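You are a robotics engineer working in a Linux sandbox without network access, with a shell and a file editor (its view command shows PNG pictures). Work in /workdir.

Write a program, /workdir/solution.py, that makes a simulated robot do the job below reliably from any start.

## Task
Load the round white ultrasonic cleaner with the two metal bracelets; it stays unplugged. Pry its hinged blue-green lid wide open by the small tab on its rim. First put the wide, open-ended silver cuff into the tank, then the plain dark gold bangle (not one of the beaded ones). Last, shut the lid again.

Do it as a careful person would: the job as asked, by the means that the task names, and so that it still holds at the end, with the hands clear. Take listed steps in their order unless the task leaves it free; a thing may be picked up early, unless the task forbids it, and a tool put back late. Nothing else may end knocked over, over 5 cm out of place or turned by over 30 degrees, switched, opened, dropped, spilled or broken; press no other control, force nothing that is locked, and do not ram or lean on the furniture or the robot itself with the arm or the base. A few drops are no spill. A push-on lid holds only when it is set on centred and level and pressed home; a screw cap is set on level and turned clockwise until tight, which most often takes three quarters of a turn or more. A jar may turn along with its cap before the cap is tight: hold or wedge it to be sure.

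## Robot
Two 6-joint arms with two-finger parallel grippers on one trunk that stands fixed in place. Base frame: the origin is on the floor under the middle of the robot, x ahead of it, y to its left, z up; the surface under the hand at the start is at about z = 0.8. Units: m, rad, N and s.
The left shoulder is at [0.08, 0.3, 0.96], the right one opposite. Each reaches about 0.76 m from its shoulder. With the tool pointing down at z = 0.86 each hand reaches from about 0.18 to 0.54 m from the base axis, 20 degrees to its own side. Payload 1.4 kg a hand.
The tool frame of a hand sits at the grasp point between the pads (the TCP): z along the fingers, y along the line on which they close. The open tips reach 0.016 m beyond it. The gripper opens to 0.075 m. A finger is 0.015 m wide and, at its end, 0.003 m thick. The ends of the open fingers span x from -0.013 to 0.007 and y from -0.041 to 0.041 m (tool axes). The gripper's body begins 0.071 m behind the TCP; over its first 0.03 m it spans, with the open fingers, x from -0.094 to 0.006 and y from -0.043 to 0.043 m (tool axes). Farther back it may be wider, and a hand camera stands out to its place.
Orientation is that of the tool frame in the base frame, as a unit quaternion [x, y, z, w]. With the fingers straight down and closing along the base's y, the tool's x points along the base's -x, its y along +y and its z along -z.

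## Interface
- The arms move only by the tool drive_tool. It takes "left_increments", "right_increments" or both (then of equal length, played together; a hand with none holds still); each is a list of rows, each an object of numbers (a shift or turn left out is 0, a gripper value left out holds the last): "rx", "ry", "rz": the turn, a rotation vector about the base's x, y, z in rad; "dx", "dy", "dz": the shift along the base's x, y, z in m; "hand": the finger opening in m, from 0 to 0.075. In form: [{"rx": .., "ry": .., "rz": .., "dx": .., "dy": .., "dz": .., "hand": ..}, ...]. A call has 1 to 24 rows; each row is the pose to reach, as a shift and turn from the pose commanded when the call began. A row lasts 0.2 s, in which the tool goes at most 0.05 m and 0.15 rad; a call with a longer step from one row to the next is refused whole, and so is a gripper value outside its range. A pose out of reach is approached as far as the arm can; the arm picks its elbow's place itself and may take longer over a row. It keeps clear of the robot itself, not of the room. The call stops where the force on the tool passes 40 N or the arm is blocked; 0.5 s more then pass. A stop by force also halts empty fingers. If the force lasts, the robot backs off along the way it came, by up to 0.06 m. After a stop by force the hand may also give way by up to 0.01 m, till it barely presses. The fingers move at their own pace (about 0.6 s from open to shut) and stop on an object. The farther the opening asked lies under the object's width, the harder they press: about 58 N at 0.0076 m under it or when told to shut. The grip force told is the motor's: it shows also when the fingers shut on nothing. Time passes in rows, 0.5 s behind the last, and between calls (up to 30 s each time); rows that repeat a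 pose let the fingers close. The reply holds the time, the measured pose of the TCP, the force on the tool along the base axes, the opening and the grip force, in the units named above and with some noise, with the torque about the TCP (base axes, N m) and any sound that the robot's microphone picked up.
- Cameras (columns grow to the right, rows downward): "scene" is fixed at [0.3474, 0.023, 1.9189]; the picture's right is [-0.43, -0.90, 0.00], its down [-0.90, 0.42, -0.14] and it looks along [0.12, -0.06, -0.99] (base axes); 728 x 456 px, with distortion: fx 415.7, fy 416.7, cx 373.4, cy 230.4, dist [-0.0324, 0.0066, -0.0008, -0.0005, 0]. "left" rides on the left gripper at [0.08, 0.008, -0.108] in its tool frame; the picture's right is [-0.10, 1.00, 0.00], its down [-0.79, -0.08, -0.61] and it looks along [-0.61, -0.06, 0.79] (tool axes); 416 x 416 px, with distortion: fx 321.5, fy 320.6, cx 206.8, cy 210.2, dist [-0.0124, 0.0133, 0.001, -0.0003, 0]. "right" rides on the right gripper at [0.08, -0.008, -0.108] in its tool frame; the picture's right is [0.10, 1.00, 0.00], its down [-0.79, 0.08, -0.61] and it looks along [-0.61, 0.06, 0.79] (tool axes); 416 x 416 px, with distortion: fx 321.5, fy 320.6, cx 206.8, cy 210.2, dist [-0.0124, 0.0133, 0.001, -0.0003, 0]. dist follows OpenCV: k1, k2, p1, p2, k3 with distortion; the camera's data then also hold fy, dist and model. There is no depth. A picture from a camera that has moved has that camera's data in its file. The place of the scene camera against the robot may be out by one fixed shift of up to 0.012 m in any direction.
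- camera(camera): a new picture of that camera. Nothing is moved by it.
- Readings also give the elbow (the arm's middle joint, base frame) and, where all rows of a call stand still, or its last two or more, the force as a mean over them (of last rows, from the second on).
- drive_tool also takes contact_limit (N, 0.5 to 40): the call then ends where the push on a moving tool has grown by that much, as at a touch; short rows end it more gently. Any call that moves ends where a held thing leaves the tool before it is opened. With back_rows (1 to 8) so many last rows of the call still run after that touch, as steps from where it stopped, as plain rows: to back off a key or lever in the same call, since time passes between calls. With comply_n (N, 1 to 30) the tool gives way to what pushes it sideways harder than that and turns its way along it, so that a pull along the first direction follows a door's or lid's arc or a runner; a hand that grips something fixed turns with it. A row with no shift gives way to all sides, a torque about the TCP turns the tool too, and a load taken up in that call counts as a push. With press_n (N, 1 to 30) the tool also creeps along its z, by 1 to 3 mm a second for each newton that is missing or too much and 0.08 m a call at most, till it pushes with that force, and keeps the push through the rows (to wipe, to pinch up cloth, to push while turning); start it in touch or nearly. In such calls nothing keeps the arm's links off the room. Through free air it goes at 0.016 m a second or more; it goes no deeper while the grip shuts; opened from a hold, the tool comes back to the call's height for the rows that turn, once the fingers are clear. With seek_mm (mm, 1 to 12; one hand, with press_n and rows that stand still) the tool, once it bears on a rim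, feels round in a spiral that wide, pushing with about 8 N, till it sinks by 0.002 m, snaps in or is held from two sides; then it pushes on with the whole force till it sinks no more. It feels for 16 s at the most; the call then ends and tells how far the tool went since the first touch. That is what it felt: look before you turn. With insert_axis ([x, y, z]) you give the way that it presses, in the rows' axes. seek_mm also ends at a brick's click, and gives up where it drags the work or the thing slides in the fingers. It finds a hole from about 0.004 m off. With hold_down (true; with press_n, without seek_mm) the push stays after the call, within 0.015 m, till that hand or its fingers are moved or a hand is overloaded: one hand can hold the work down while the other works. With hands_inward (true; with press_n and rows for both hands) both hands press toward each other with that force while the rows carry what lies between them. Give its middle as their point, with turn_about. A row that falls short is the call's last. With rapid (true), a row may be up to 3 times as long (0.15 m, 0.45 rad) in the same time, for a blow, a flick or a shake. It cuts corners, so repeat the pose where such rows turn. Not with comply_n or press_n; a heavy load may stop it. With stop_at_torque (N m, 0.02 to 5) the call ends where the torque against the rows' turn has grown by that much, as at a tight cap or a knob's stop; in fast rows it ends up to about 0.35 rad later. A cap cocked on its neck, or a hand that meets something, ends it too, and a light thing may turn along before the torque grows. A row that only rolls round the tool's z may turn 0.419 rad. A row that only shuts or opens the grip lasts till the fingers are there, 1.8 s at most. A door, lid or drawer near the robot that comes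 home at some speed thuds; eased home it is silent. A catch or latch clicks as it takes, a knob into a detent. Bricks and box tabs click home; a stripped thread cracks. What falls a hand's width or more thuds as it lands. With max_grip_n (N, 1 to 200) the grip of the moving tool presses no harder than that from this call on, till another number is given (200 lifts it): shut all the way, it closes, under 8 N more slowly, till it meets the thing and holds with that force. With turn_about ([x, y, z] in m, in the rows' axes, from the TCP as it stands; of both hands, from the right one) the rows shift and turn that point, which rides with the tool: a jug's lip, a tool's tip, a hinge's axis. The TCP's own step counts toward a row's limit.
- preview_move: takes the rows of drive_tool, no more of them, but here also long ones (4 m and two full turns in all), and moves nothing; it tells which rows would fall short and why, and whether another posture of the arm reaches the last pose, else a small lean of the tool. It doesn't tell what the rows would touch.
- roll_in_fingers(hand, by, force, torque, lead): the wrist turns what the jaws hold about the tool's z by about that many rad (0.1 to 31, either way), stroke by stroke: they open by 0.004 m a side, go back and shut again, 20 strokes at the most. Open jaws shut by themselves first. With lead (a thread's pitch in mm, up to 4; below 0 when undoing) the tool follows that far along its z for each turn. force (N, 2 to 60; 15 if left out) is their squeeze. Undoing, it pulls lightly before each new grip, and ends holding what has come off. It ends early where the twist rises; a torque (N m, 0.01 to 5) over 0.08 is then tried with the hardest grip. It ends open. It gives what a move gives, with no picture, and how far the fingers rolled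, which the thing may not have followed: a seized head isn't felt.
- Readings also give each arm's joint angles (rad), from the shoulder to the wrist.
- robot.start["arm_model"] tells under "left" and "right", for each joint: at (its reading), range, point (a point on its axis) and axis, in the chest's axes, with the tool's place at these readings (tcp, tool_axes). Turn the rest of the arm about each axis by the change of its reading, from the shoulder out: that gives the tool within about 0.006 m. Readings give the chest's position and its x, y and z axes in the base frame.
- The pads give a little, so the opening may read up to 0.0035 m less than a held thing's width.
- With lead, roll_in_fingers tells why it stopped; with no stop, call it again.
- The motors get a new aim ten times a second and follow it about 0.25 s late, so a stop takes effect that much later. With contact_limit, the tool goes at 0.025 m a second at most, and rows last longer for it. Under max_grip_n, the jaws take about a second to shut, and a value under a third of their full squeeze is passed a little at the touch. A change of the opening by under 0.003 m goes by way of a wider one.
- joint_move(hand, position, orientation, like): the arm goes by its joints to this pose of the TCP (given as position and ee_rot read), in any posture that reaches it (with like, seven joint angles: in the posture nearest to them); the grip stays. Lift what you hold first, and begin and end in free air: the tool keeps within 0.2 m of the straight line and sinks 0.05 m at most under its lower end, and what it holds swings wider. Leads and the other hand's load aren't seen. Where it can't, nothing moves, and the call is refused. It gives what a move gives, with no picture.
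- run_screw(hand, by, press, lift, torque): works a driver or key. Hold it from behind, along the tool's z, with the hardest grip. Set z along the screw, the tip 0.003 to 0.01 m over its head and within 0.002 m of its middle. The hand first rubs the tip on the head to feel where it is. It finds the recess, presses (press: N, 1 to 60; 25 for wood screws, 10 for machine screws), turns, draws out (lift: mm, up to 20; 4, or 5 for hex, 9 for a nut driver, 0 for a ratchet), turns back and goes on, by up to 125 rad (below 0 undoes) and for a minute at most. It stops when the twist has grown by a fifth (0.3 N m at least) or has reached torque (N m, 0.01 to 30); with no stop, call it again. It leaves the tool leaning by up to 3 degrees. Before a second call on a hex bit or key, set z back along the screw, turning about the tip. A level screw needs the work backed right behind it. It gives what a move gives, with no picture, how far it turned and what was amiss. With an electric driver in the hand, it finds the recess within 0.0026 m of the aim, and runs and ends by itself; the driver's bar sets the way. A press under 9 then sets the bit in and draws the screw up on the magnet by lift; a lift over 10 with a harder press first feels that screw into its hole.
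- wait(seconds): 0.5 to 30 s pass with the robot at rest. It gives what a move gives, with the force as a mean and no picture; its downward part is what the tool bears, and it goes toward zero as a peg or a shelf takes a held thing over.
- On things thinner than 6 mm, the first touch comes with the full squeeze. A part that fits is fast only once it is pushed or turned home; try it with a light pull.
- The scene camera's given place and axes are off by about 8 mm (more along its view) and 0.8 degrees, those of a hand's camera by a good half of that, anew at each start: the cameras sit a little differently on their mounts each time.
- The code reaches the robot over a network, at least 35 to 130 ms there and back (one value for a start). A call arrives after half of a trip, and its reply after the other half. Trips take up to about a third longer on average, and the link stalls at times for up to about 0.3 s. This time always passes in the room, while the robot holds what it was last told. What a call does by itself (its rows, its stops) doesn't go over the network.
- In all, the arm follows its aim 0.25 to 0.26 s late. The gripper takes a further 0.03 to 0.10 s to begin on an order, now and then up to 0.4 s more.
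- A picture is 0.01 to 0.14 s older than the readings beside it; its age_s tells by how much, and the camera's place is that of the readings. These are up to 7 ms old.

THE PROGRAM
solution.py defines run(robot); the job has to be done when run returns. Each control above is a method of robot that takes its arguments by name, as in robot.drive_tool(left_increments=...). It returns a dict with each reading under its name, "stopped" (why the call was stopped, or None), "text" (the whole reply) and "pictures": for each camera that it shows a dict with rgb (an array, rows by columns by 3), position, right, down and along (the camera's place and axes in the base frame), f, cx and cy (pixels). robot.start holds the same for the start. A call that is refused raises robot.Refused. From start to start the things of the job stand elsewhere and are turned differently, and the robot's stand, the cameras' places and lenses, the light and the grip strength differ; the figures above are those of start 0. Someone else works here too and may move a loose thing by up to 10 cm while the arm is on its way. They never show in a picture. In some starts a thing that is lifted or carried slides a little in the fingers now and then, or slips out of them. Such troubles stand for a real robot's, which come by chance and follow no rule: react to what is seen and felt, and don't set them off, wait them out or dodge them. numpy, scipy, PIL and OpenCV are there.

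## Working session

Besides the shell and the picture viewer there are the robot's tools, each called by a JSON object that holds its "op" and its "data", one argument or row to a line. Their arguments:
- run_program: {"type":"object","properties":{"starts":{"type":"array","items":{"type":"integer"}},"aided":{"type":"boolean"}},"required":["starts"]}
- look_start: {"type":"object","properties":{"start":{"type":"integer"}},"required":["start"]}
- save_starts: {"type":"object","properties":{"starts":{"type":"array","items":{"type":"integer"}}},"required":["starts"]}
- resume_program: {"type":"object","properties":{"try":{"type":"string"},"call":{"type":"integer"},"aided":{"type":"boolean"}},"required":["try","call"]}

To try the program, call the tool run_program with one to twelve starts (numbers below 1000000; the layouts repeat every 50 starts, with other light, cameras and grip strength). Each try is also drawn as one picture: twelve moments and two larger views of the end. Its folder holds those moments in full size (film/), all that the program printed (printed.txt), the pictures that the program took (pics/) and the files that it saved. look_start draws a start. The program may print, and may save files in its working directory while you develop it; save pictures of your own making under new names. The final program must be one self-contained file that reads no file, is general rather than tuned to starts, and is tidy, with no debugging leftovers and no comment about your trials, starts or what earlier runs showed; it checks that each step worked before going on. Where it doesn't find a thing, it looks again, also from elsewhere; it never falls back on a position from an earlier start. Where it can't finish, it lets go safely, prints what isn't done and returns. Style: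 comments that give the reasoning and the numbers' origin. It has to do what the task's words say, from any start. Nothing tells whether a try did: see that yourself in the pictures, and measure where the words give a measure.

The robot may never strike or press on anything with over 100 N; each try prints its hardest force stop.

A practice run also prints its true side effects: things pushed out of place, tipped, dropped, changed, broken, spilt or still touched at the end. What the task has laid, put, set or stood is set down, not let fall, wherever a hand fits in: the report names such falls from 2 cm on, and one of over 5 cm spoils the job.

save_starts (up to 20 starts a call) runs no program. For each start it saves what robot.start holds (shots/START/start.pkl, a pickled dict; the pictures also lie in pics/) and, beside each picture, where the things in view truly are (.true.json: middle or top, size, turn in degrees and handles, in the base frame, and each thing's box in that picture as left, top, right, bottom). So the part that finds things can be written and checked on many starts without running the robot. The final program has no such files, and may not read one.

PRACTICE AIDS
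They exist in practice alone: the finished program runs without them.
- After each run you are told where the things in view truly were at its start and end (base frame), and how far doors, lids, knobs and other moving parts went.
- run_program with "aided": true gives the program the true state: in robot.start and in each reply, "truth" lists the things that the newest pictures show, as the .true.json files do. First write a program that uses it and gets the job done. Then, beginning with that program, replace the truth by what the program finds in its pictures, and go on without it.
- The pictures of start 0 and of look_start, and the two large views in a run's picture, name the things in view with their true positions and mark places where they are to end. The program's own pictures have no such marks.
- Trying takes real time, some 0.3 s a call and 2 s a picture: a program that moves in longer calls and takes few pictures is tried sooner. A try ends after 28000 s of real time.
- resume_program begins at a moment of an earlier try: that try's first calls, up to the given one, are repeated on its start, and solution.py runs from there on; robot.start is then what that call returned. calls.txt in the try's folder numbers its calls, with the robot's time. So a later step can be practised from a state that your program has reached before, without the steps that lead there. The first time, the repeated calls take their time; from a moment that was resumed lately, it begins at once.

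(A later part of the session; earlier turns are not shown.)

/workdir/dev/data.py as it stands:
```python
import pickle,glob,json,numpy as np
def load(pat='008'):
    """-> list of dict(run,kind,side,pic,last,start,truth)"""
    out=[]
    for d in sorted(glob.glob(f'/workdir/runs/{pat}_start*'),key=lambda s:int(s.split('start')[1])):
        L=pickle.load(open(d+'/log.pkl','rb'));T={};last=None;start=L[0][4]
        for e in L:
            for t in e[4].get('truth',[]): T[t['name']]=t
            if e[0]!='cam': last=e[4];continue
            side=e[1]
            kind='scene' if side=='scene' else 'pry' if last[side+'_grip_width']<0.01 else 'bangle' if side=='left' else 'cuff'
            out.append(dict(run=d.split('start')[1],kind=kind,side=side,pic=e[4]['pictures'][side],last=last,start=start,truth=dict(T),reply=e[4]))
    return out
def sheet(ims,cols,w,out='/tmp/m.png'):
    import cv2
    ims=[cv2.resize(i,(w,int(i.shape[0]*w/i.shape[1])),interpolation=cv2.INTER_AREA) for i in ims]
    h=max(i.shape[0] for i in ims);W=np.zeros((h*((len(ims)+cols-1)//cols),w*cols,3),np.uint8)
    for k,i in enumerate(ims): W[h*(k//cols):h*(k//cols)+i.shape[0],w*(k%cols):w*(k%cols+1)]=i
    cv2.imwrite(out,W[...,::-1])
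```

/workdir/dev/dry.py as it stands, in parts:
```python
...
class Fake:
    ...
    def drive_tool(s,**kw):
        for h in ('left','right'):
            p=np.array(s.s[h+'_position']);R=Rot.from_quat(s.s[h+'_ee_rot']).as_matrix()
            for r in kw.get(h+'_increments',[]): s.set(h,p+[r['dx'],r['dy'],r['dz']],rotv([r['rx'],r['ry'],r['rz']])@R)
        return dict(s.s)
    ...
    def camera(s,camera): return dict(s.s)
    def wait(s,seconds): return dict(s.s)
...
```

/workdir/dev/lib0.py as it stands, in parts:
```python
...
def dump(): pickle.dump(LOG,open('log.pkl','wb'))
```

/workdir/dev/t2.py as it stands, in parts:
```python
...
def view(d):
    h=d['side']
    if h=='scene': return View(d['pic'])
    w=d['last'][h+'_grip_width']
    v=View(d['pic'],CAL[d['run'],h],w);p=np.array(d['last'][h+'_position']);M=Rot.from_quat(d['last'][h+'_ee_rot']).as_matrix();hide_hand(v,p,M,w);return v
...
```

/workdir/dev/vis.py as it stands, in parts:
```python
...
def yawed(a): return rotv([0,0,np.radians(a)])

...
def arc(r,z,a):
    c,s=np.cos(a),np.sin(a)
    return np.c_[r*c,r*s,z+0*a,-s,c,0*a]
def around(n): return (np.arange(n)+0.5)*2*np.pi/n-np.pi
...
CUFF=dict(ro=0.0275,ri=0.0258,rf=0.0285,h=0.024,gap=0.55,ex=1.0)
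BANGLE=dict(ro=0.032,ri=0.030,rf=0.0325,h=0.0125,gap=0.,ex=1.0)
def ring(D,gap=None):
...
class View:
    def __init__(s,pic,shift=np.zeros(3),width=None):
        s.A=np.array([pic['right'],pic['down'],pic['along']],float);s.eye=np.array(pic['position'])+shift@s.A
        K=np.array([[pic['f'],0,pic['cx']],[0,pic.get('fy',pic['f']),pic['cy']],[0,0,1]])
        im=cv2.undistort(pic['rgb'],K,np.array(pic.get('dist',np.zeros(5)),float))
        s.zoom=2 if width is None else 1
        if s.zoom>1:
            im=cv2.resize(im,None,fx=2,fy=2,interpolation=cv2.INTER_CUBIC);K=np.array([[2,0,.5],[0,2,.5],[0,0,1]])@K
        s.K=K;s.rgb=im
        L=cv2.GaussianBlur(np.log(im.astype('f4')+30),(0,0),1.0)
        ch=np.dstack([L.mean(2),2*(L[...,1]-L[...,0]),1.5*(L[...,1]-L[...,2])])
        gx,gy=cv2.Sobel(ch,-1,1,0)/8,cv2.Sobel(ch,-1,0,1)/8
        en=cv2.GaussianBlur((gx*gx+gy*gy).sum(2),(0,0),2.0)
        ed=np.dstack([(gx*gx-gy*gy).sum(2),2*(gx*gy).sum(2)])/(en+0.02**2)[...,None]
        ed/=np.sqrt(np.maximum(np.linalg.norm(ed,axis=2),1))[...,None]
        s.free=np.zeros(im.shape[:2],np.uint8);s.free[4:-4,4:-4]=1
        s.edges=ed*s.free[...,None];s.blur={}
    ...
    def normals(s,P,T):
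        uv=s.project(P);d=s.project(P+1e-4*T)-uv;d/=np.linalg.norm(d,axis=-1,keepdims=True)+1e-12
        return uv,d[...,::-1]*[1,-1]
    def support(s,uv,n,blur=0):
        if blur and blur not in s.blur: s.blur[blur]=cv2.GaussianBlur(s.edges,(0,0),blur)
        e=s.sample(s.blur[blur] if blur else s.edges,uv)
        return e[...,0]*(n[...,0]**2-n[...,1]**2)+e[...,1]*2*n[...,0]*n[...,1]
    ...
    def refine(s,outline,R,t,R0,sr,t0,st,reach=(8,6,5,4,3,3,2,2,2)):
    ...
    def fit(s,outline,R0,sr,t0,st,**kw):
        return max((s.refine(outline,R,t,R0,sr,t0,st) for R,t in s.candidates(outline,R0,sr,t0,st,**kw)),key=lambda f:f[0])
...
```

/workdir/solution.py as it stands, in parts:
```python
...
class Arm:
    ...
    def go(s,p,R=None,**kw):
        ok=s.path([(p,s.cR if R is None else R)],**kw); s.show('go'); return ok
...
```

View /tmp/m.png

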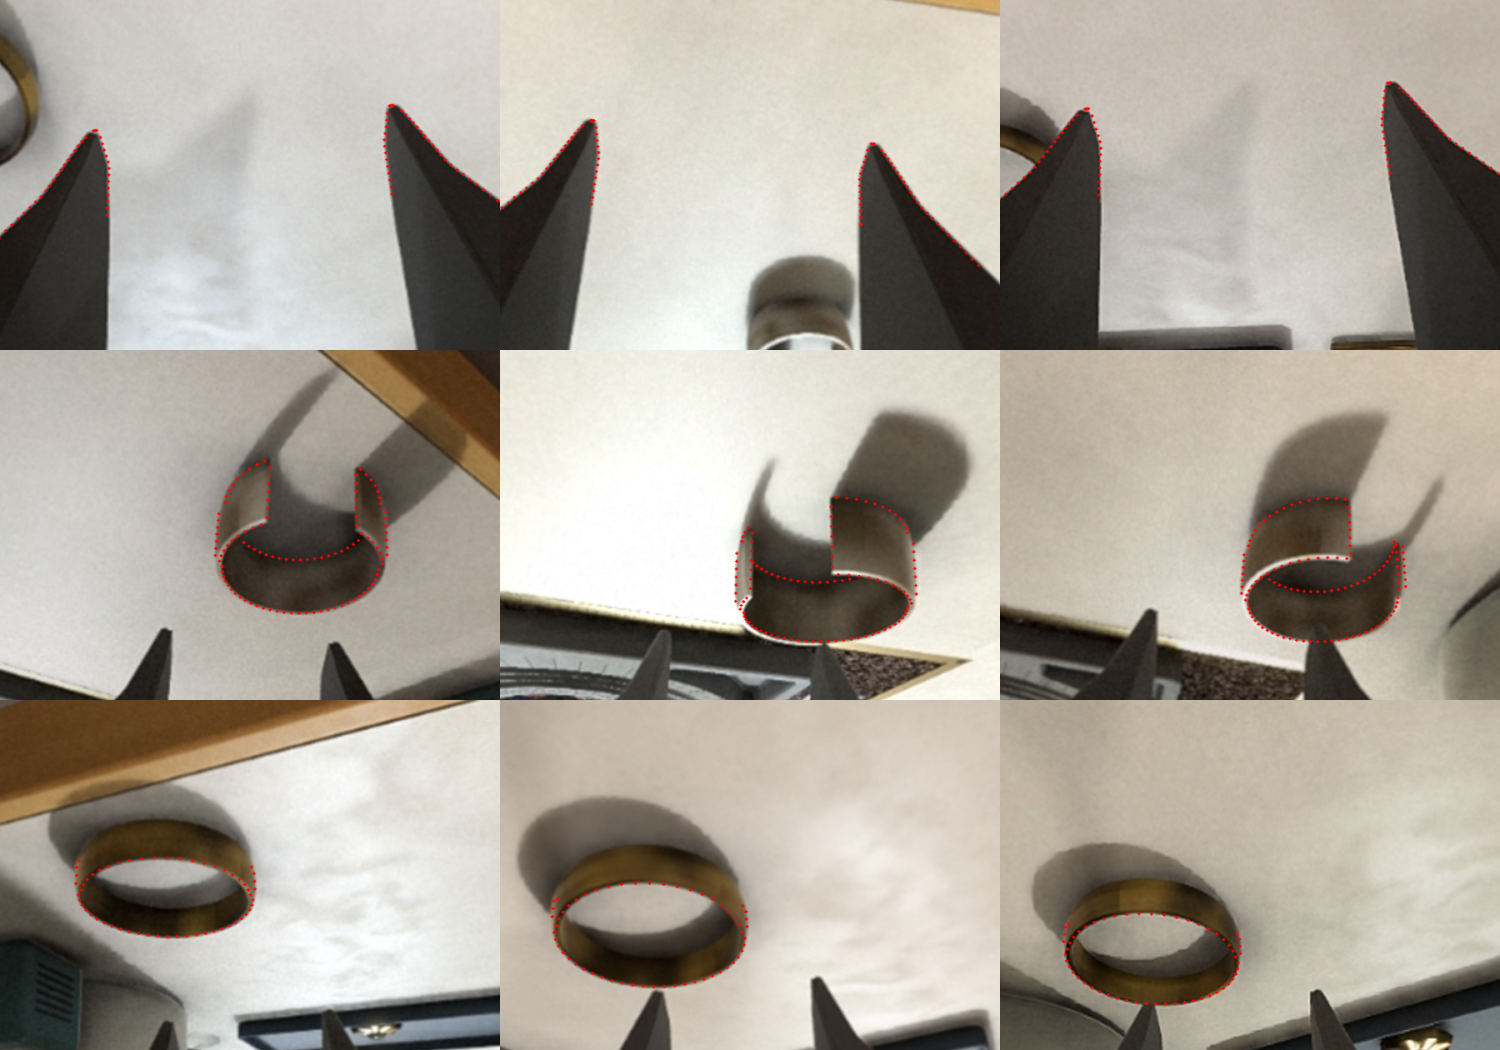

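```bash
cd /workdir/dev; df -h /workdir | tail -1; cat > t4.py <<'E'
from t2 import *
CUFF.update({'ro': 0.0274, 'ri': 0.0260, 'rf': 0.0287, 'h': 0.024, 'gap': 0.53, 'ex': 1.0})
BANGLE.update({'ro': 0.0314, 'ri': 0.030, 'rf': 0.0323, 'h': 0.0135, 'gap': 0.0, 'ex': 1.0})
D=load()
def oval(e):
    o=ring(BANGLE)
    return lambda eye:o(eye)*[1+e,1-e,1,1+e,1-e,1]
for d in [d for d in D if d['kind']=='bangle'][::2]:
    c=d['truth']['gold bangle'];v=view(d);t0=np.r_[c['centre'][:2],0.8]
    s,R,t=v.fit(ring(BANGLE),yawed(c['yaw']),3.5,t0,0.012)
    r=[v.refine(oval(0.022),R@yawed(a),t,yawed(c['yaw']+a),[3.5,3.5,1],t0,0.012,reach=(3,2,2,2)) for a in range(0,180,30)]
    b=max(r,key=lambda x:x[0])
    print(round(s*10,1),np.array([x[0] for x in r])*10,(t-t0)*1000,(b[2]-t0)*1000)
from scipy.ndimage import maximum_filter
for d in [d for d in D if d['kind']=='scene']:
    v=view(d)
    X,Y=np.meshgrid(np.arange(.28,.74,.003),np.arange(-.5,.5,.003),indexing='ij');Gd=np.stack([X,Y,0*X+.8],-1)
    out=[]
    for n,M in (('silver cuff',CUFF),('gold bangle',BANGLE)):
        E=np.vstack([arc(M['ro'],z,around(24)) for z in (0,M['h'])])
        S=np.array([v.support(*v.normals(g[:,None]+E[:,:3],E[:,3:]),1).mean(1) for g in Gd])
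        pk=np.argwhere((S==maximum_filter(S,15))&(S>0.1));pk=sorted(pk,key=lambda k:-S[tuple(k)])[:3]
        def nm(k):
            for m in ('silver cuff','gold bangle'):
                e=np.linalg.norm(Gd[tuple(k)][:2]-d['truth'][m]['centre'][:2])
                if e<.045: return m[0]+'%d'%(e*1000)
            return '-'
        out.append([(nm(k),round(float(S[tuple(k)]),2)) for k in pk])
    print(d['run'],out)
E
time python3 t4.py
```

```text
/dev/vda        252G  1.7G   80G   3% /
10.9 [10.9 11.1 11.1 11.1 10.9 10.7] [ 2.5 -3.1  2.3] [ 1.9 -2.8  2.8]
11.6 [11.5 11.5 11.6 11.6 11.6 11.7] [ 2.   4.5 -3.7] [ 1.3  4.8 -3.3]
11.2 [11.4 11.3 11.1 11.1 11.2 11.3] [ 0.3 -0.  -3.5] [-1.   0.9 -2.2]
9.5 [9.5 9.6 9.6 9.7 9.6 9.5] [ 0.6 -1.9 -5.4] [ 2.3 -2.7 -6.8]
11.9 [12.  12.  12.  11.6 11.5 11.7] [ 4.4 -2.6 10.7] [ 3.2 -1.6 11.7]
10.4 [10.2 10.2 10.5 10.6 10.7 10.5] [-0.  -0.9 -7.5] [-1.4 -0.1 -6.3]
12.3 [12.2 12.2 12.1 12.1 12.2 12.2] [-1.9 -0.7 -3.1] [-2.4 -0.4 -2.8]
11.4 [11.1 10.7 10.9 11.3 11.5 11.6] [ 2.4  1.7 -1.9] [ 3.3  1.6 -2.7]
11.3 [11.  11.2 11.4 11.5 11.5 11.1] [ 0.2 -1.6  1. ] [-0.5 -0.8  1.7]
11.9 [11.6 11.7 12.  12.  12.  11.7] [ 0.4  3.8 -6.5] [-1.3  4.9 -4.9]
11.1 [11.1 11.3 11.4 11.3 11.  10.9] [-1.2 -9.3  9.6] [-3.1 -7.8 11.3]
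11.5 [11.3 11.6 11.6 11.7 11.3 11.3] [-2.5 -1.7 -0.5] [-3.2 -1.   0.2]
0 [[('g22', 0.62), ('s16', 0.58), ('-', 0.48)], [('g18', 0.94), ('s13', 0.53), ('-', 0.45)]]
2 [[('s17', 0.69), ('g34', 0.66), ('-', 0.35)], [('g16', 0.94), ('s16', 0.54), ('-', 0.38)]]
3 [[('g9', 0.65), ('s10', 0.57), ('s24', 0.37)], [('g15', 0.81), ('s7', 0.47), ('-', 0.41)]]
6 [[('g9', 0.57), ('s17', 0.56), ('-', 0.39)], [('g12', 0.91), ('s13', 0.47), ('-', 0.34)]]
7 [[('g2', 0.6), ('s3', 0.5), ('-', 0.42)], [('g8', 0.85), ('s6', 0.48), ('s30', 0.34)]]
9 [[('s22', 0.6), ('g17', 0.59), ('-', 0.38)], [('g16', 0.9), ('s24', 0.48), ('-', 0.4)]]
13 [[('s5', 0.64), ('g10', 0.63), ('s42', 0.4)], [('g9', 0.88), ('s6', 0.59), ('-', 0.33)]]
17 [[('g12', 0.69), ('s13', 0.56), ('-', 0.38)], [('g14', 0.84), ('s16', 0.47), ('-', 0.42)]]
19 [[('g11', 0.55), ('s9', 0.52), ('s39', 0.41)], [('g5', 0.93), ('s10', 0.49), ('s37', 0.39)]]
24 [[('s27', 0.63), ('g27', 0.63), ('-', 0.48)], [('g25', 0.86), ('s30', 0.48), ('-', 0.42)]]
28 [[('g13', 0.6), ('s9', 0.49), ('-', 0.37)], [('g10', 0.75), ('s10', 0.49), ('s41', 0.46)]]
29 [[('g6', 0.61), ('s13', 0.58), ('-', 0.41)], [('g12', 0.9), ('s8', 0.44), ('-', 0.37)]]
real	0m9.976s
user	0m9.721s
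sys	0m0.415s
```

```bash
cd /workdir/dev; cat > p1_see.py <<'E'
"""Load the ultrasonic cleaner: pry the lid open, put in cuff and bangle, shut the lid.

The fixed camera tells where things are to about 2 cm, and the arms' readings are off by up
to 1.5 cm, while the lid's tab stands out by only 2 cm. So each contact is aimed with the
hand's own camera, from close by and in the posture of the contact: the known outline of the
thing is fitted to the picture's edges, which gives its place against the fingertips.

Lengths are in m and angles in degrees, unless said otherwise.
"""
from collections import namedtuple

import cv2
import numpy as np
from scipy.ndimage import maximum_filter
from scipy.spatial.transform import Rotation

# ------------------------------------------------------------------------------ the things
# Sizes were measured by fitting the outlines below to pictures taken from many sides.
BENCH = 0.80

# The cleaner's frame: origin on the bench under the tank's middle, x toward the hinge.
BODY_R, TANK_R = 0.0765, 0.064
FLOOR_Z, BAND_Z, RIM_Z, LID_Z = 0.055, 0.0985, 0.110, 0.1115
HINGE = np.array([0.085, 0, 0.115])
TAB = ([-0.097, -0.020, 0.1115], [-0.0725, 0.020, 0.1185])      # boxes: low and high corner
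KNUCKLE = ([0.075, -0.019, 0.1115], [0.090, 0.019, 0.119])
CONSOLE = ([-0.1215, -0.053, 0.0005], [-0.0735, 0.053, 0.052])  # carries the start key
KEY, KEY_R = np.array([-0.100, 0, 0.0555]), 0.0085
DISPLAY = [(-0.1215, y, z) for y, z in
           ((-0.025, 0.0235), (0.025, 0.0235), (0.025, 0.041), (-0.025, 0.041))]
TAB_END = HINGE[0] - TAB[0][0]                                  # from the hinge

# A bracelet lying flat: radius in the middle of its wall, height, and half the angle of its
# gap (rad). Its frame has the origin under its middle and x through the gap.
Bracelet = namedtuple("Bracelet", "name radius height gap")
CUFF = Bracelet("silver cuff", 0.0267, 0.024, 0.53)
BANGLE = Bracelet("gold bangle", 0.0307, 0.0135, 0.0)

TIP = np.array([0, 0, 0.016])  # the fingertips in the tool frame
UP = np.array([0.0, 0, 1])

Fit = namedtuple("Fit", "score rot pos")


class Trouble(Exception):
    """A step cannot be finished."""


# -------------------------------------------------------------------------------- geometry
def unit(v):
    return np.asarray(v, float) / np.linalg.norm(v)


def turn(vector):
    """Rotation matrix of a rotation vector (rad)."""
    return cv2.Rodrigues(np.asarray(vector, float))[0]


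def turn_vector(rot):
    return Rotation.from_matrix(rot).as_rotvec()


def yawed(angle):
    return turn(UP * np.radians(angle))


def bearing(v):
    return np.degrees(np.arctan2(v[1], v[0]))


def level(angle):
    """The level unit vector of that bearing."""
    return yawed(angle)[:, 0]


def wrapped(angle):
    return (angle + 180) % 360 - 180


def lid_frame(angle):
    """Turn and shift that take the shut lid to this opening, in the cleaner's frame."""
    rot = turn([0, np.radians(angle), 0])
    return rot, HINGE - rot @ HINGE


# -------------------------------------------------------------------------------- outlines
# An outline is a function of the eye's place in the thing's frame. It gives the edges seen
# from there as rows of a point and the edge's direction at that point.
NO_EDGES = np.zeros((0, 6))


def line(a, b, step):
    a, b = np.asarray(a, float), np.asarray(b, float)
    n = max(1, round(np.linalg.norm(b - a) / step))
    return np.c_[a + np.outer((np.arange(n) + 0.5) / n, b - a), np.tile(unit(b - a), (n, 1))]


def circle(radius, z, n, gap=0.0):
    a = gap + (np.arange(n) + 0.5) / n * 2 * (np.pi - gap)
    c, s = np.cos(a), np.sin(a)
    return np.c_[radius * c, radius * s, np.full(n, z), -s, c, np.zeros(n)]


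def moved(edges, rot, pos):
    return np.c_[edges[:, :3] @ rot.T + pos, edges[:, 3:] @ rot.T]


def box_contour(box, eye, step, rounding=0.002):
    """The contour of a rounded box: the edges between a seen and an unseen face."""
    core = np.array(box) + [[rounding], [-rounding]]
    seen = np.array([eye < core[0], eye > core[1]])
    edges = [NO_EDGES]
    for i, j in ((0, 1), (1, 2), (2, 0)):
        for u, v in ((0, 0), (0, 1), (1, 0), (1, 1)):
            if seen[u, i] != seen[v, j]:
                ends = core.copy()
                ends[:, i], ends[:, j] = core[u, i], core[v, j]
                out = unit(np.cross(ends[1] - ends[0], eye - ends[0]))
                out *= np.sign(out @ (ends[0] - core.mean(0)))
                edges.append(line(*(ends + rounding * out), step))
    return np.vstack(edges)


def flanks(radius, low, high, eye, step, gap=0.0):
    """The two upright contour lines of a cylinder."""
    edges, distance = [NO_EDGES], np.hypot(*eye[:2])
    for side in (-1, 1) if distance > radius else ():
        a = np.arctan2(eye[1], eye[0]) + side * np.arccos(radius / distance)
        if np.cos(a) <= np.cos(gap):
            foot = radius * level(np.degrees(a))
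            edges.append(line(foot + low * UP, foot + high * UP, step))
    return np.vstack(edges)


def behind_box(edges, box, eye):
    core = np.array(box) + [[0.002], [-0.002]]  # shrunk, or it would hide its own contour
    cuts = (core[:, None] - edges[:, :3]) / (eye - edges[:, :3] + 1e-12)
    return np.maximum(cuts.min(0).max(1), 0) < cuts.max(0).min(1)


def behind_wall(edges, radius, height, eye, gap=0.0):
    """Which edges an upright round wall hides."""
    points = edges[:, :3]
    ray = eye - points
    a = (ray[:, :2] ** 2).sum(1) + 1e-12
    b = (points[:, :2] * ray[:, :2]).sum(1)
    root = b * b - a * ((points[:, :2] ** 2).sum(1) - radius ** 2)
    hidden = np.zeros(len(edges), bool)
    for side in (-1, 1):
        along = (side * np.sqrt(np.abs(root)) - b) / a
        x, y, z = (points + along[:, None] * ray).T
        hidden |= (root > 0) & (along > 0) & (z > 0) & (z < height) & (abs(np.arctan2(y, x)) >= gap)
    return hidden


def bracelet_outline(kind):
    radius, height, gap = kind.radius, kind.height, kind.gap

    def outline(eye):
        rims = np.vstack([circle(radius, z, 48, gap) for z in (0, height)])
        # The wall is 1.4 mm thick at its rims and bulges between them. The near half shows
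        # its outer face, the far half its inner one.
        near = rims[:, :2] @ eye[:2] > radius ** 2
        rims[:, :2] *= 1 + np.where(near, 0.0007, -0.0007)[:, None] / radius
        edges = [rims, flanks(radius + 0.0018, 0.002, height - 0.002, eye, 0.003, gap)]
        for end in (-gap, gap) if gap else ():
            foot = radius * level(np.degrees(end))
            edges.append(line(foot + 0.001 * UP, foot + (height - 0.001) * UP, 0.003))
        edges = np.vstack(edges)
        return edges[~behind_wall(edges, radius, height, eye, 1.04 * gap)]
    return outline


def lid_outline(angle):
    rot, pos = lid_frame(angle)
    disc = circle(BODY_R + 0.0005, LID_Z, 80)
    disc = disc[abs(disc[:, 1]) > 0.021]  # tab and knuckle cover the rest

    def outline(eye):
        eye = rot.T @ (eye - pos)
        edges = np.vstack([disc, box_contour(TAB, eye, 0.003), box_contour(KNUCKLE, eye, 0.01)])
        return moved(edges[~behind_box(edges, TAB, eye)], rot, pos)
    return outline


def cleaner_outline(angle):
    """The cleaner with its lid at that angle; with None, the lid is left out."""
    def outline(eye):
        edges = [box_contour(CONSOLE, eye, 0.005, 0.005), flanks(BODY_R, 0.02, BAND_Z, eye, 0.008),
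                 moved(circle(KEY_R, 0, 10), np.eye(3), KEY), circle(BODY_R, BAND_Z, 32)]
        if eye[0] < -0.16 and eye[2] < 0.4:  # from in front, not from high above
            edges += [line(DISPLAY[i - 1], DISPLAY[i], 0.007) for i in range(4)]
        if eye[2] > 0.15:  # the tank's mouth also shows through the shut lid
            edges.append(circle(TANK_R, RIM_Z, 32 if angle == 0 else 72))
        if angle != 0:
            edges.append(circle(BODY_R, RIM_Z, 40))
        if angle is not None:
            edges.append(lid_outline(angle)(eye))
        edges = np.vstack(edges)
        hidden = behind_wall(edges, BODY_R - 0.004, RIM_Z - 0.003, eye)
        return edges[~hidden & ~behind_box(edges, CONSOLE, eye)]
    return outline


def fingers_outline(opening):
    """The ends of both fingers in the tool frame (mm; y counts from the pad's face)."""
    strokes = ([(5, 2.5, 14), (5, 3.6, 10), (5, 7.1, -10), (5, 15.1, -30)],
               [(4, 0.1, 15.7), (-2, 0, 15.5), (-5, -0.5, 14), (-13, -0.5, 1)],
               [(5, 0.4, 16), (5, 0.7, 16), (5, 1.0, 16), (5, 1.3, 16), (5, 1.6, 16)])
    edges = np.vstack([line(a, b, 2) for s in strokes for a, b in zip(s, s[1:])])
    edges[:, :3] = edges[:, :3] / 1000 + [0, opening / 2, 0]
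    both = np.vstack([edges, edges * [1, -1, 1, 1, -1, 1]])
    return lambda eye: both


# -------------------------------------------------------------------------------- pictures
class View:
    """One picture, prepared for fitting outlines.

    A score is the mean agreement of an outline with the picture's edges: about 1 on sharp
    edges of the right direction, and about 0 on plain ground as well as in clutter.
    """

    def __init__(self, picture, eye=None, axes=None, zoom=1):
        self.eye = np.array(picture["position"], float) if eye is None else eye
        self.axes = np.array([picture[k] for k in ("right", "down", "along")]) if axes is None else axes
        lens = np.array([[picture["f"], 0, picture["cx"]],
                         [0, picture.get("fy", picture["f"]), picture["cy"]], [0, 0, 1]])
        self.lens = np.array([[zoom, 0, (zoom - 1) / 2], [0, zoom, (zoom - 1) / 2], [0, 0, 1]]) @ lens
        rows, columns = picture["rgb"].shape[:2]
        maps = cv2.initUndistortRectifyMap(lens, np.array(picture.get("dist", [0] * 5), float), None,
                                           self.lens, (columns * zoom, rows * zoom), cv2.CV_32FC1)
        self.rgb = cv2.remap(picture["rgb"], *maps, cv2.INTER_CUBIC, borderMode=cv2.BORDER_REPLICATE)

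        # Logarithms make the edges independent of exposure and colour cast; the 30 keeps the
        # grain of dark parts small.
        log = cv2.GaussianBlur(np.log(self.rgb.astype("f4") + 30), (0, 0), 1.0)
        red, green, blue = cv2.split(log)
        self.tones = np.dstack([log.mean(2), 2 * (green - red), 1.5 * (green - blue)])
        gx, gy = cv2.Sobel(self.tones, -1, 1, 0) / 8, cv2.Sobel(self.tones, -1, 0, 1) / 8
        # An edge is kept as its doubled direction, so that it doesn't matter which side is the
        # brighter. Slopes under 2 % a pixel fade out as grain, strong ones all count alike.
        energy = cv2.GaussianBlur((gx * gx + gy * gy).sum(2), (0, 0), 2.0) + 0.02 ** 2
        edges = np.dstack([(gx * gx - gy * gy).sum(2), 2 * (gx * gy).sum(2)]) / energy[..., None]
        self.edges = edges / np.sqrt(np.maximum(np.linalg.norm(edges, axis=2, keepdims=True), 1))
        self.free = np.ones(self.rgb.shape[:2], np.uint8)
        self.blurred = {}

    def hide(self, points):
        """Leave out the part of the picture that the hull of these points covers."""
        hull = cv2.convexHull(self.project(points).astype(np.int32))
        cv2.fillConvexPoly(self.free, hull, 0)
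        cv2.polylines(self.free, [hull], True, 0, 8)
        self.edges *= self.free[..., None]
        self.blurred = {}

    def project(self, points):
        q = (points - self.eye) @ (self.lens @ self.axes).T
        return q[..., :2] / np.maximum(q[..., 2:], 1e-3)

    @staticmethod
    def sample(image, pixels):
        flat = np.clip(pixels, -9, 9999).astype("f4").reshape(-1, pixels.shape[-2], 2)
        return cv2.remap(image, flat, None, cv2.INTER_LINEAR).reshape(pixels.shape[:-1] + image.shape[2:])

    def trace(self, points, directions):
        """Where edges lie in the picture, and their normals there."""
        pixels = self.project(points)
        d = self.project(points + 1e-4 * directions) - pixels
        return pixels, d[..., ::-1] * [1, -1] / (np.linalg.norm(d, axis=-1, keepdims=True) + 1e-12)

    def support(self, pixels, normals, blur=0):
        if blur not in self.blurred:
            self.blurred[blur] = cv2.GaussianBlur(self.edges, (0, 0), blur) if blur else self.edges
        found = self.sample(self.blurred[blur], pixels)
        nx, ny = normals[..., 0], normals[..., 1]
        return found[..., 0] * (nx * nx - ny * ny) + found[..., 1] * 2 * nx * ny

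    def placed(self, outline, rot, pos):
        edges = moved(outline(rot.T @ (self.eye - pos)), rot, pos)
        return edges[:, :3], edges[:, 3:]

    def score(self, outline, rot, pos, blur=0):
        pixels, normals = self.trace(*self.placed(outline, rot, pos))
        # A small visible part matches too easily, so it can't earn the full score.
        count = max(self.sample(self.free, pixels).sum(), 0.5 * len(pixels))
        return self.support(pixels, normals, blur).sum() / count

    def refine(self, outline, rot, pos, spread, sway, reaches=(8, 6, 5, 4, 3, 3, 2, 2, 2), about=None):
        """Draw the outline onto the nearest edges, which are sought within fewer and fewer pixels.

        Spread and sway tell how far it is likely to be shifted and turned from the pose `about`.
        """
        rot0, pos0 = about or (rot, pos)
        doubt = np.r_[spread * np.ones(3), np.radians(sway) * np.ones(3)]
        for reach in reaches:
            points, directions = self.placed(outline, rot, pos)
            pixels, normals = self.trace(points, directions)
            steps = np.arange(-2 * reach, 2 * reach + 0.1, 0.5)
            found = self.support(pixels[:, None] + steps[:, None] * normals[:, None], normals[:, None])
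            found = found * np.exp(-0.5 * (steps / (1.5 * reach)) ** 2)
            miss = steps[found.argmax(1)]
            weight = np.clip(found.max(1), 0, 1) ** 2 / (1 + (miss / (0.6 * reach)) ** 2)
            slope = np.stack([((self.project(points + 1e-5 * a) - pixels) * normals).sum(1) / 1e-5
                              for a in np.eye(3)], 1)
            slope = np.c_[slope, np.cross(points - pos, slope)]
            hold = (1.5 * reach / doubt) ** 2
            strayed = np.r_[pos - pos0, turn_vector(rot @ rot0.T)]
            step = np.linalg.solve(slope.T @ (slope * weight[:, None]) + np.diag(hold),
                                   slope.T @ (weight * miss) - hold * strayed)
            rot, pos = turn(step[3:]) @ rot, pos + step[:3]
        return Fit(self.score(outline, rot, pos), rot, pos)

    def fit(self, outline, rot, pos, spread, sway):
        """The best pose near a guess: scatter poses over blurred edges, then refine the best few."""
        dice = np.random.default_rng(0)
        points, directions = self.placed(outline, rot, pos)
        thin = 1 + len(points) // 130
        middle = points.mean(0)
        points, directions = points[::thin] - middle, directions[::thin]
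        turns, places = np.eye(3)[None], middle[None]
        for copies, shift, swing in ((8000, 1.0, 1.0), (30, 0.2, 0.4)):
            noise = dice.normal(size=(2, copies * len(places), 3))
            swings = Rotation.from_rotvec(noise[0] * np.radians(sway) * swing).as_matrix()
            turns = swings @ turns.repeat(copies, 0)
            places = places.repeat(copies, 0) + noise[1] * spread * shift
            across = turns.transpose(0, 2, 1)
            pixels, normals = self.trace(points @ across + places[:, None], directions @ across)
            best = np.argsort(-self.support(pixels, normals, 4).mean(1))[:100]
            turns, places, pixels = turns[best], places[best], pixels[best]
        picks = []
        for i in range(len(places)):
            if all(np.linalg.norm(pixels[i] - pixels[j], axis=1).mean() > 5 for j in picks):
                picks.append(i)
        return best_of(self.refine(outline, turns[i] @ rot, places[i] + turns[i] @ (pos - middle),
                                   spread, sway, about=(rot, pos)) for i in picks[:10])

    def scan(self, edges, step, count):
        """The places on the bench, within the arms' reach, where these round edges match best."""
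        x, y = np.meshgrid(np.arange(0.26, 0.78, step), np.arange(-0.55, 0.55, step), indexing="ij")
        grid = np.dstack([x, y, np.full_like(x, BENCH)])
        blur = 0.4 * step * self.lens[0, 0] / (self.eye[2] - BENCH)  # bridges the grid's gaps
        scores = np.array([self.support(*self.trace(row[:, None] + edges[:, :3], edges[:, 3:]), blur).mean(1)
                           for row in grid])
        peaks = (scores == maximum_filter(scores, round(0.045 / step))) & (scores > 0.1)
        return grid[peaks][np.argsort(-scores[peaks])[:count]]

    def tone(self, points):
        """Brightness, green over red and green over blue (as logarithms) at these points."""
        return self.sample(self.tones, self.project(points))


def best_of(fits):
    return max(fits, key=lambda fit: fit.score)


def best_yaw(view, outline, rot, pos, step, blur=0):
    """The turn of a thing about its own upright axis that suits the picture best."""
    return max((rot @ yawed(a) for a in np.arange(0, 360, step)),
               key=lambda r: view.score(outline, r, pos, blur))
E
cat > t5.py <<'E'
from p1_see import *
from data import *
import json
np.set_printoptions(precision=2,suppress=True,linewidth=200)
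S=[(d['run']+'p',d['pic'],d['truth']) for d in load() if d['kind']=='scene']
for s in range(30):
    T={}
    for c in ('left','right','scene'):
        for t in json.load(open(f'../shots/{s}/pics/000_{c}.true.json'))['things']: T[t['name']]=t
    S.append((str(s),pickle.load(open(f'../shots/{s}/start.pkl','rb'))['pictures']['scene'],T))
rows=[];cl=[]
for name,pic,T in S:
    v=View(pic,zoom=2)
    P=v.scan(np.vstack([circle(BODY_R,RIM_Z,40),circle(TANK_R,RIM_Z,20)]),0.005,3)
    F=[v.refine(cleaner_outline(0),best_yaw(v,cleaner_outline(0),np.eye(3),p,6,2),p,[0.01,0.01,0.003],[0.3,0.3,5],(4,3,2,2)) for p in P]
    f=best_of(F);cl.append(np.r_[f.score,sorted(x.score for x in F)[-2],bearing(f.rot[:,0]),(f.pos[:2]-T['cleaner lid']['centre'][:2])*1000]);off=f.pos[:2]-T['cleaner lid']['centre'][:2]
    for p in v.scan(np.vstack([circle(0.0285,z,24) for z in (0,0.02)]),0.003,8):
        sc=[]
        for k in (CUFF,BANGLE):
            o=bracelet_outline(k._replace(gap=0.))
            f=best_of(v.refine(o,np.eye(3),p+dp,[0.01,0.01,0.001],0.3,(3,2,1.5)) for dp in ([0,0,0],[.003,0,0],[-.003,0,0],[0,.003,0],[0,-.003,0]))
            if k.gap:
                o=bracelet_outline(k);f=v.refine(o,best_yaw(v,o,f.rot,f.pos,15),f.pos,[0.01,0.01,0.001],[.3,.3,10],(2,1.5));yw=bearing(f.rot[:,0])
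            sc.append(f.score)
        lab=0
        for i,m in enumerate(('silver cuff','gold bangle')):
            e=np.linalg.norm(p[:2]-off-T[m]['centre'][:2])
            if e<.012: lab=i+1
            elif e<.05: lab=3
        sur=v.tone(p+circle(0.044,0,48)[:,:3]);wall=v.tone(p+circle(0.0285,0.01,48)[:,:3])
        ref=v.tones[::8,::8].reshape(-1,3);ref=np.median(ref[ref[:,0]>np.percentile(ref[:,0],75)],0)
        dd=sur-ref;plain=((dd[:,0]>-0.55)&(abs(dd[:,1])<0.15)&(abs(dd[:,2])<0.15)).mean()
        rows.append(np.r_[lab,sc,plain,np.median(wall-ref,0),abs(wrapped(yw-T['silver cuff']['yaw'])),'p' in name])
cl=np.array(cl);print(cl.min(0),cl.max(0),cl.std(0))
rows=np.array(rows);pickle.dump(rows,open('rows.pkl','wb'))
for l in range(4):
    r=rows[rows[:,0]==l];print(l,len(r));print(np.percentile(np.c_[r[:,1:-1],r[:,2]-r[:,1]],[0,10,50,90,100],axis=0))
r=rows[(rows[:,0]==0)&(rows[:,3]>0.3)];print(r[np.argsort(-r[:,1])[:6]])
print(rows[(rows[:,0]==1)&(rows[:,-1]>0)].min(0))
E
time python3 t5.py
```

```text
[  0.65   0.24  -1.11 -16.68 -22.13] [ 0.96  0.42  1.33 28.71 17.69] [ 0.08  0.04  0.45 10.52  9.01]
0 226
[[  0.28   0.2    0.    -1.37  -0.47  -0.27   0.05  -0.28]
 [  0.34   0.26   0.    -1.15  -0.1   -0.07  19.55  -0.18]
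 [  0.43   0.34   0.48  -0.86   0.03  -0.    88.11  -0.09]
 [  0.51   0.41   0.77  -0.4    0.24   0.09 160.49  -0.01]
 [  0.63   0.47   0.92  -0.1    0.68   0.51 176.42   0.1 ]]
1 41
[[  0.6    0.31   0.56  -1.1   -0.18   0.03   0.15  -0.5 ]
 [  0.65   0.45   0.67  -0.91  -0.15   0.05   0.72  -0.33]
 [  0.75   0.54   0.79  -0.71  -0.11   0.09   8.37  -0.25]
 [  0.84   0.63   0.94  -0.63  -0.06   0.12  35.84  -0.06]
 [  0.92   0.71   1.    -0.41  -0.04   0.13 142.34  -0.04]]
2 27
[[  0.47   0.58   0.29  -1.12  -0.19   0.05   0.54  -0.03]
 [  0.56   0.68   0.59  -1.07  -0.15   0.06  29.04   0.09]
 [  0.64   0.92   0.79  -0.91  -0.11   0.08  75.72   0.26]
 [  0.69   1.06   1.    -0.71  -0.08   0.13 146.77   0.43]
 [  0.71   1.12   1.    -0.58  -0.08   0.17 173.08   0.47]]
3 42
[[  0.32   0.22   0.31  -1.03  -0.12   0.01   3.09  -0.28]
 [  0.41   0.3    0.42  -0.87  -0.11   0.03   8.67  -0.17]
 [  0.53   0.45   0.75  -0.55  -0.07   0.06  30.15  -0.04]
 [  0.68   0.95   0.85  -0.32  -0.04   0.08 145.64   0.34]
 [  0.84   1.05   0.88  -0.21  -0.02   0.09 170.76   0.41]]
[[  0.     0.63   0.4    0.4   -0.76  -0.08   0.05 127.91   0.  ]
 [  0.     0.56   0.29   0.52  -0.56   0.07  -0.06  13.2    0.  ]
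 [  0.     0.55   0.45   0.83  -0.51   0.05  -0.02   9.01   1.  ]
 [  0.     0.55   0.45   0.79  -0.55   0.04  -0.02   9.01   0.  ]
 [  0.     0.54   0.36   0.4   -1.1   -0.02   0.   172.25   0.  ]
 [  0.     0.53   0.4    0.75  -0.5    0.07  -0.05  50.57   1.  ]]
[ 1.    0.61  0.48  0.75 -0.83 -0.14  0.03  0.19  1.  ]
real	0m44.636s
user	0m44.795s
sys	0m0.300s
```

```bash
cd /workdir/dev; cat > p2_arm.py <<'E'


# ------------------------------------------------------------------------------------ arms
# A hand's pose is six numbers: the place of its fingertips, the bearing toward which the
# fingers lean, their tilt (0 is straight down, 90 level) and their roll.
TILT = 4


def hand_pose(tip, heading, tilt, roll=0.0):
    return np.r_[tip, heading, tilt, roll]


def attitude(pose):
    heading, tilt, roll = pose[3:]
    return yawed(heading) @ turn([0, np.pi - np.radians(tilt), 0]) @ yawed(roll)


def backed(pose, back=0.0, up=0.0):
    return pose + np.r_[up * UP - back * level(pose[3]), 0, 0, 0]


def hand_hulls(opening):
    """Convex pieces of the fingers and their rail in the tool frame, as measured in side views."""
    end = [(5, 0, 16), (5, 2, 16), (-5, 0, 16), (-13, 0, 1), (5, 7, -10), (5, 0, -10)]
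    root = [(-13, 0, 1), (5, 7, -10), (5, 30, -62), (5, 0, -62), (-70, 0, -40), (-90, 0, -62)]
    rail = [(6, y, z) for y in (-70, 70) for z in (-58, -90)]
    return [(np.array(piece) / 1000 + [0, opening / 2, 0]) * [1, side, 1]
            for piece in (end, root) for side in (-1, 1)] + [np.array(rail) / 1000]


class Arm:
    JOINTS = [0, 1, 3, 4, 5, 6]  # the third of the seven readings is a dummy

    def __init__(self, robot, side):
        self.robot, self.side, self.sign = robot, side, 1 if side == "left" else -1
        model = robot.start["arm_model"][side]
        chest = np.array(robot.start["chest position"])
        self.home = np.array(model["at"])[self.JOINTS]
        self.limits = np.array(model["range"])[self.JOINTS] + [0.02, -0.02]
        self.points = np.array(model["point"])[self.JOINTS] + chest
        self.axes = np.array([unit(model["axis"][j]) for j in self.JOINTS])
        self.home_rot = Rotation.from_matrix(np.array(model["tool_axes"]).T).as_matrix()
        self.home_tip = np.array(model["tcp"]) + chest + self.home_rot @ TIP
        # Keep the elbow bent by 0.2 rad: a straight arm has no hold along its length.
        upper, fore = (unit(v) for v in np.diff(self.points[1:4], axis=0))
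        self.limits[2, 0] = self.home[2] - np.arccos(upper @ fore) + 0.2
        # Beside the shoulder, where the arm hides nothing of the bench from the fixed camera.
        self.parking = hand_pose([0.20, 0.50 * self.sign, 0.97], 55 * self.sign, 0)
        self.lost_load = False
        self.read(robot.start)
        self.adopt_reading()
        self.calibrate_camera(robot.start["pictures"][side])

    def read(self, reply):
        self.rot = Rotation.from_quat(reply[self.side + "_ee_rot"]).as_matrix()
        self.tcp = np.array(reply[self.side + "_position"])
        self.tip = self.tcp + self.rot @ TIP
        self.opening = reply[self.side + "_grip_width"]

    def adopt_reading(self):
        """At the start and after a stop, the commanded pose is the measured one."""
        along = self.rot[:, 2]
        heading = bearing(along) if along[2] > -0.99 else wrapped(bearing(self.rot[:, 1]) - 90)
        tilt = bearing([-along[2], along @ level(heading)])
        rest = attitude(hand_pose(self.tip, heading, tilt)).T @ self.rot
        self.aim = hand_pose(self.tip, heading, tilt, bearing(rest[:, 0]))

    # ---- reach
    def outward(self, point):
        """The bearing of a point from the shoulder."""
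        return bearing(point - self.points[0])

    def forward(self, angles):
        rot, pos, points, axes = np.eye(3), np.zeros(3), [], []
        for point, axis, change in zip(self.points, self.axes, angles - self.home):
            points.append(rot @ point + pos)
            axes.append(rot @ axis)
            joint = turn(axis * change)
            rot, pos = rot @ joint, pos + rot @ (point - joint @ point)
        return rot @ self.home_tip + pos, rot @ self.home_rot, np.array(points), np.array(axes)

    def reaches(self, pose):
        angles, goal = self.home, attitude(pose)
        for _ in range(25):
            tip, rot, points, axes = self.forward(angles)
            miss = np.r_[pose[:3] - tip, 0.2 * turn_vector(goal @ rot.T)]  # 0.2: the hand's length
            if np.linalg.norm(miss) < 5e-4:
                return True
            slope = np.c_[np.cross(axes, tip - points), 0.2 * axes]
            step = np.linalg.solve(slope @ slope.T + 1e-4 * np.eye(6), slope @ miss)
            angles = np.clip(angles + step / max(1, 2 * abs(step).max()), *self.limits.T)
        return False

    def leaned(self, pose, spare=0.0):
        """The pose, tilted as much more as it takes to reach `spare` beyond it; None if too far."""
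        beyond = np.r_[spare * level(self.outward(pose[:3])), 0, 0, 0]
        for more in np.arange(0, 50, 1.5):
            tilted = pose + more * np.eye(6)[TILT]
            if self.reaches(tilted + beyond):
                return tilted
        return None

    # ---- moves
    def rows_through(self, poses, pace):
        """Poses in steps that a row may take, leaning wherever the reach asks for it."""
        def divided(corners):
            steps = []
            for a, b in zip([self.aim] + corners, corners):
                swing = np.linalg.norm(turn_vector(attitude(b) @ attitude(a).T))
                n = int(max(np.linalg.norm((b - a)[:3]) / pace, swing / 0.13)) + 1
                steps += [a + (b - a) * i / n for i in range(1, n + 1)]
            return steps
        steps = divided(list(poses))
        return divided([p if q is None else q for p, q in zip(steps, map(self.leaned, steps))])

    def follow(self, poses, pace=0.04, opening=None):
        """Go through these poses by at most `pace` a row. The loss of a load is only noted."""
        steps = self.rows_through(poses, pace)
        while steps:
            rot0 = attitude(self.aim)
            rows = []
            for pose in steps[:24]:
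                rot = attitude(pose)
                change = np.r_[pose[:3] - self.aim[:3] - (rot - rot0) @ TIP, turn_vector(rot @ rot0.T)]
                rows.append(dict(zip(("dx", "dy", "dz", "rx", "ry", "rz"), change.tolist())))
                if opening is not None:
                    rows[-1]["hand"] = float(opening)
            reply = self.robot.drive_tool(**{self.side + "_increments": rows})
            self.read(reply)
            if reply["stopped"]:
                self.adopt_reading()
                raise Trouble(f"the {self.side} hand {reply['stopped']}")
            self.aim, steps = steps[:24][-1], steps[24:]

    def settle(self, pose, pace=0.015, within=0.002, tries=3):
        """Go to a pose, then aim past it by what the joints' friction has left over."""
        self.follow([pose], pace)
        for _ in range(tries):
            miss = pose[:3] - self.tip
            if np.linalg.norm(miss) < within:
                break
            # The cap keeps the push at a few newtons where the tips already bear on something.
            past = np.clip(self.aim[:3] + miss - pose[:3], -0.014, 0.014)
            self.follow([np.r_[pose[:3] + past, self.aim[3:]]], pace)

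    def travel(self, pose, opening=None):
        """Go to a pose by way of a height at which hand and load clear the cleaner's body."""
        lifted = [backed(p, up=max(0, BENCH + 0.16 - p[2])) for p in (self.aim, pose)]
        self.follow(lifted + [pose], opening=opening)

    def grip(self, opening):
        self.follow([self.aim], opening=opening)

    def park(self):
        if not np.allclose(self.aim[:3], self.parking[:3]):
            self.travel(self.parking)

    # ---- the hand's camera
    def calibrate_camera(self, picture):
        """The camera sits some millimetres off its stated place: the fingers in it tell how far."""
        view = View(picture)
        fingers = view.fit(fingers_outline(self.opening), self.rot, self.tcp, 0.004, 0.3)
        shift = self.tcp - fingers.pos if fingers.score > 0.7 else 0
        self.camera_place = self.rot.T @ (view.eye + shift - self.tcp)
        self.camera_axes = view.axes @ self.rot

    def look(self):
        picture = self.robot.camera(camera=self.side)["pictures"][self.side]
        view = View(picture, self.tcp + self.rot @ self.camera_place, self.camera_axes @ self.rot.T)
        for hull in hand_hulls(self.opening):
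            view.hide(hull @ self.rot.T + self.tcp)
        return view

    def righted(self, fit):
        """A standing thing that seems to lean shows how the hand leans against its readings.

        Turning the fit back about the fingertips gives the way that they truly have to go.
        """
        back = turn(np.cross(fit.rot[:, 2], UP))
        return Fit(fit.score, yawed(bearing(back @ fit.rot[:, 0])), self.tip + back @ (fit.pos - self.tip))
E
cat > p3_job.py <<'E'


# --------------------------------------------------------------------------------- the job
def on_lid(cleaner, angle, radius, above):
    """The point that far from the hinge and that far over the lid's middle plane."""
    return cleaner.pos + cleaner.rot @ (HINGE + lid_frame(angle)[0] @ [-radius, 0, above])


class Job:
    def __init__(self, robot):
        self.robot = robot
        self.arms = [Arm(robot, "left"), Arm(robot, "right")]
        self.cleaner = None
        self.lid = 0

    def survey(self):
        for arm in self.arms:
            arm.park()
        view = View(self.robot.camera(camera="scene")["pictures"]["scene"], zoom=2)
        outline = cleaner_outline(self.lid)
        places = view.scan(np.vstack([circle(BODY_R, RIM_Z, 30), circle(TANK_R, RIM_Z, 30)]), 0.005, 3)
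        self.cleaner = best_of(view.refine(outline, best_yaw(view, outline, np.eye(3), p, 6, 2), p,
                                           [0.01, 0.01, 0.003], [0.3, 0.3, 5], (4, 3, 2, 2)) for p in places)
        self.lid = max(range(101), key=lambda a: view.score(lid_outline(a), *self.cleaner[1:]))
        return view

    def lid_arm(self):
        return min(self.arms, key=lambda arm: np.linalg.norm(self.cleaner.pos - arm.points[0]))

    def pry_lid(self):
        arm, cleaner = self.lid_arm(), self.cleaner
        heading = bearing(cleaner.rot[:, 0]) - 22 * arm.sign

        def under(angle, radius, above):
            return hand_pose(on_lid(cleaner, angle, radius, above), heading, 76 + 0.2 * angle, 90 * arm.sign)

        arm.travel(under(0, 0.25, 0.025), opening=0)
        cleaner = arm.righted(arm.look().fit(cleaner_outline(0), *cleaner[1:], 0.016, 3))
        arm.settle(under(0, 0.205, -0.014), tries=1)
        cleaner = arm.righted(arm.look().fit(cleaner_outline(0), *cleaner[1:], 0.008, 3))
        arm.settle(under(0, 0.166, -0.014))
        a0=0
        for a1 in (12,30,50,70,94):
            arm.follow([under(a,0.168,-0.006) for a in np.linspace(a0,a1,6)],0.02);a0=a1
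            if a1<90:
                arm.follow([under(a1-12,0.168,-0.006)],0.01);self.robot.wait(seconds=3)
        arm.look()
        arm.follow([under(94,0.168,-0.08)])
        self.lid=94

    def shut_lid(self):
        arm, cleaner, start = self.lid_arm(), self.cleaner, self.lid
        heading = bearing(cleaner.rot[:, 0]) - 18 * arm.sign

        def over(angle, radius, above):
            return arm.leaned(hand_pose(on_lid(cleaner, angle, radius, above), heading, 35 + 0.4 * angle), 0.005)

        arm.travel(over(start, 0.18, -0.08), opening=0)
        cleaner = arm.righted(arm.look().fit(lid_outline(start), *cleaner[1:], 0.016, 3))
        arm.follow([over(start, 0.215, -0.03), over(start, 0.21, 0.025)], 0.02)
        path=[]
        for a in np.linspace(start,0,21):
            slant=np.radians(max(0,over(a,0.175,0.02)[TILT]-90+a))
            path.append(over(a,TAB_END-0.022*np.cos(slant)-0.004*np.sin(slant),0.004+0.022*np.sin(slant)))
        arm.settle(path[0],tries=0);arm.look()
        for k in range(4):
            arm.follow(path[1+5*k:6+5*k],0.01);arm.look()
        arm.follow([backed(path[-1],up=-0.008)],0.003)
        arm.follow([backed(path[-1],0.02,0.06)])


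def run(robot):
    job = Job(robot)
    job.survey()
    job.pry_lid()
    job.survey();print(job.lid)
    job.shut_lid()
    job.survey();print(job.lid)
E
cat > p9_dev.py <<'E'


# ---- development logging (not part of the final program)
import pickle, time
_run = run
_LOG = []
def _wrap(cls, name, fmt):
    f = getattr(cls, name)
    def g(self, *a, **k):
        r = f(self, *a, **k); fmt(self, r, *a, **k); return r
    setattr(cls, name, g)
_TXT = []
def _say(*a): _TXT.append(' '.join(map(str, a)))
_N = [0]
def _draw(v, f, outline, rot, pos, *a, **k):
    im = cv2.resize(v.rgb, None, fx=2, fy=2, interpolation=cv2.INTER_CUBIC)
    for u in v.project(v.placed(outline, f.rot, f.pos)[0]):
        cv2.circle(im, tuple((np.clip(u * 2 + .5, -99, 9999) * 4).astype(int).tolist()), 7, (255, 0, 0), -1, cv2.LINE_AA, 2)
    _N[0] += 1; nm = outline.__qualname__.split('_')[0]
    cv2.putText(im, f'{f.score:.2f}', (10, 800), 0, 2, (255, 255, 0), 4)
    cv2.imwrite(f'fit{_N[0]:02d}_{nm}.jpg', im[..., ::-1])
    _say('   FIT', _N[0], nm, round(f.score, 2), ((f.pos - pos) * 1000).round(1), np.degrees(turn_vector(f.rot @ rot.T)).round(1))
_wrap(View, 'fit', _draw)
_T = {}
def _truth():
    l, c = _T.get('cleaner lid'), _T.get('ultrasonic cleaner')
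    return f" | lid {l['now']} cl {c['centre']} {c['yaw']} {c['tilt']} " + ' '.join(f"{n[0]}{_T[n]['centre']}{_T[n]['tilt']}" for n in ('silver cuff', 'gold bangle') if n in _T) if l and c else ''
_wrap(Arm, 'follow', lambda s, r, *a, **k: _say(s.side[0], 'aim', s.aim[:3].round(3), s.aim[3:].round(0), 'err', ((s.tip - s.aim[:3]) * 1000).round(0), 'w', s.opening, _truth()))
class _Robot:
    def __init__(s, r): s._r = r; s.start = r.start; s.Refused = r.Refused; s.n = 0
    def __getattr__(s, name):
        def call(**k):
            r = getattr(s._r, name)(**k); s.n += 1; _LOG.append((name, k, r))
            for t in r.get('truth', []): _T[t['name']] = t
            x = [l for l in r['text'].split('\n') if not l.startswith(('left', 'right', 'chest', 'time', 'truth', 'taken'))]
            if x: _say('   !!', s.n, x); print('!!', s.n, str(x)[:150])
            if name == 'wait': _say('   wait', _truth())
            if name == 'camera': _say('   cam', s.n, k['camera'], _truth())
            return r
        return call
def run(robot):
    np.set_printoptions(suppress=True, linewidth=200)
    _LOG.append(('start', {}, robot.start))
    for t in robot.start.get('truth', []): _T[t['name']] = t
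    try: _run(_Robot(robot))
    finally:
        pickle.dump(_LOG, open('log.pkl', 'wb')); open('trace.txt', 'w').write('\n'.join(_TXT) + '\n')
E
cat > build.sh <<'E'
cd /workdir/dev; cat p1_see.py p2_arm.py p3_job.py > ../solution.py; [ "$1" = final ] || cat p9_dev.py >> ../solution.py; python3 -m py_compile ../solution.py
E
sh build.sh
```

```text
(no output)
```

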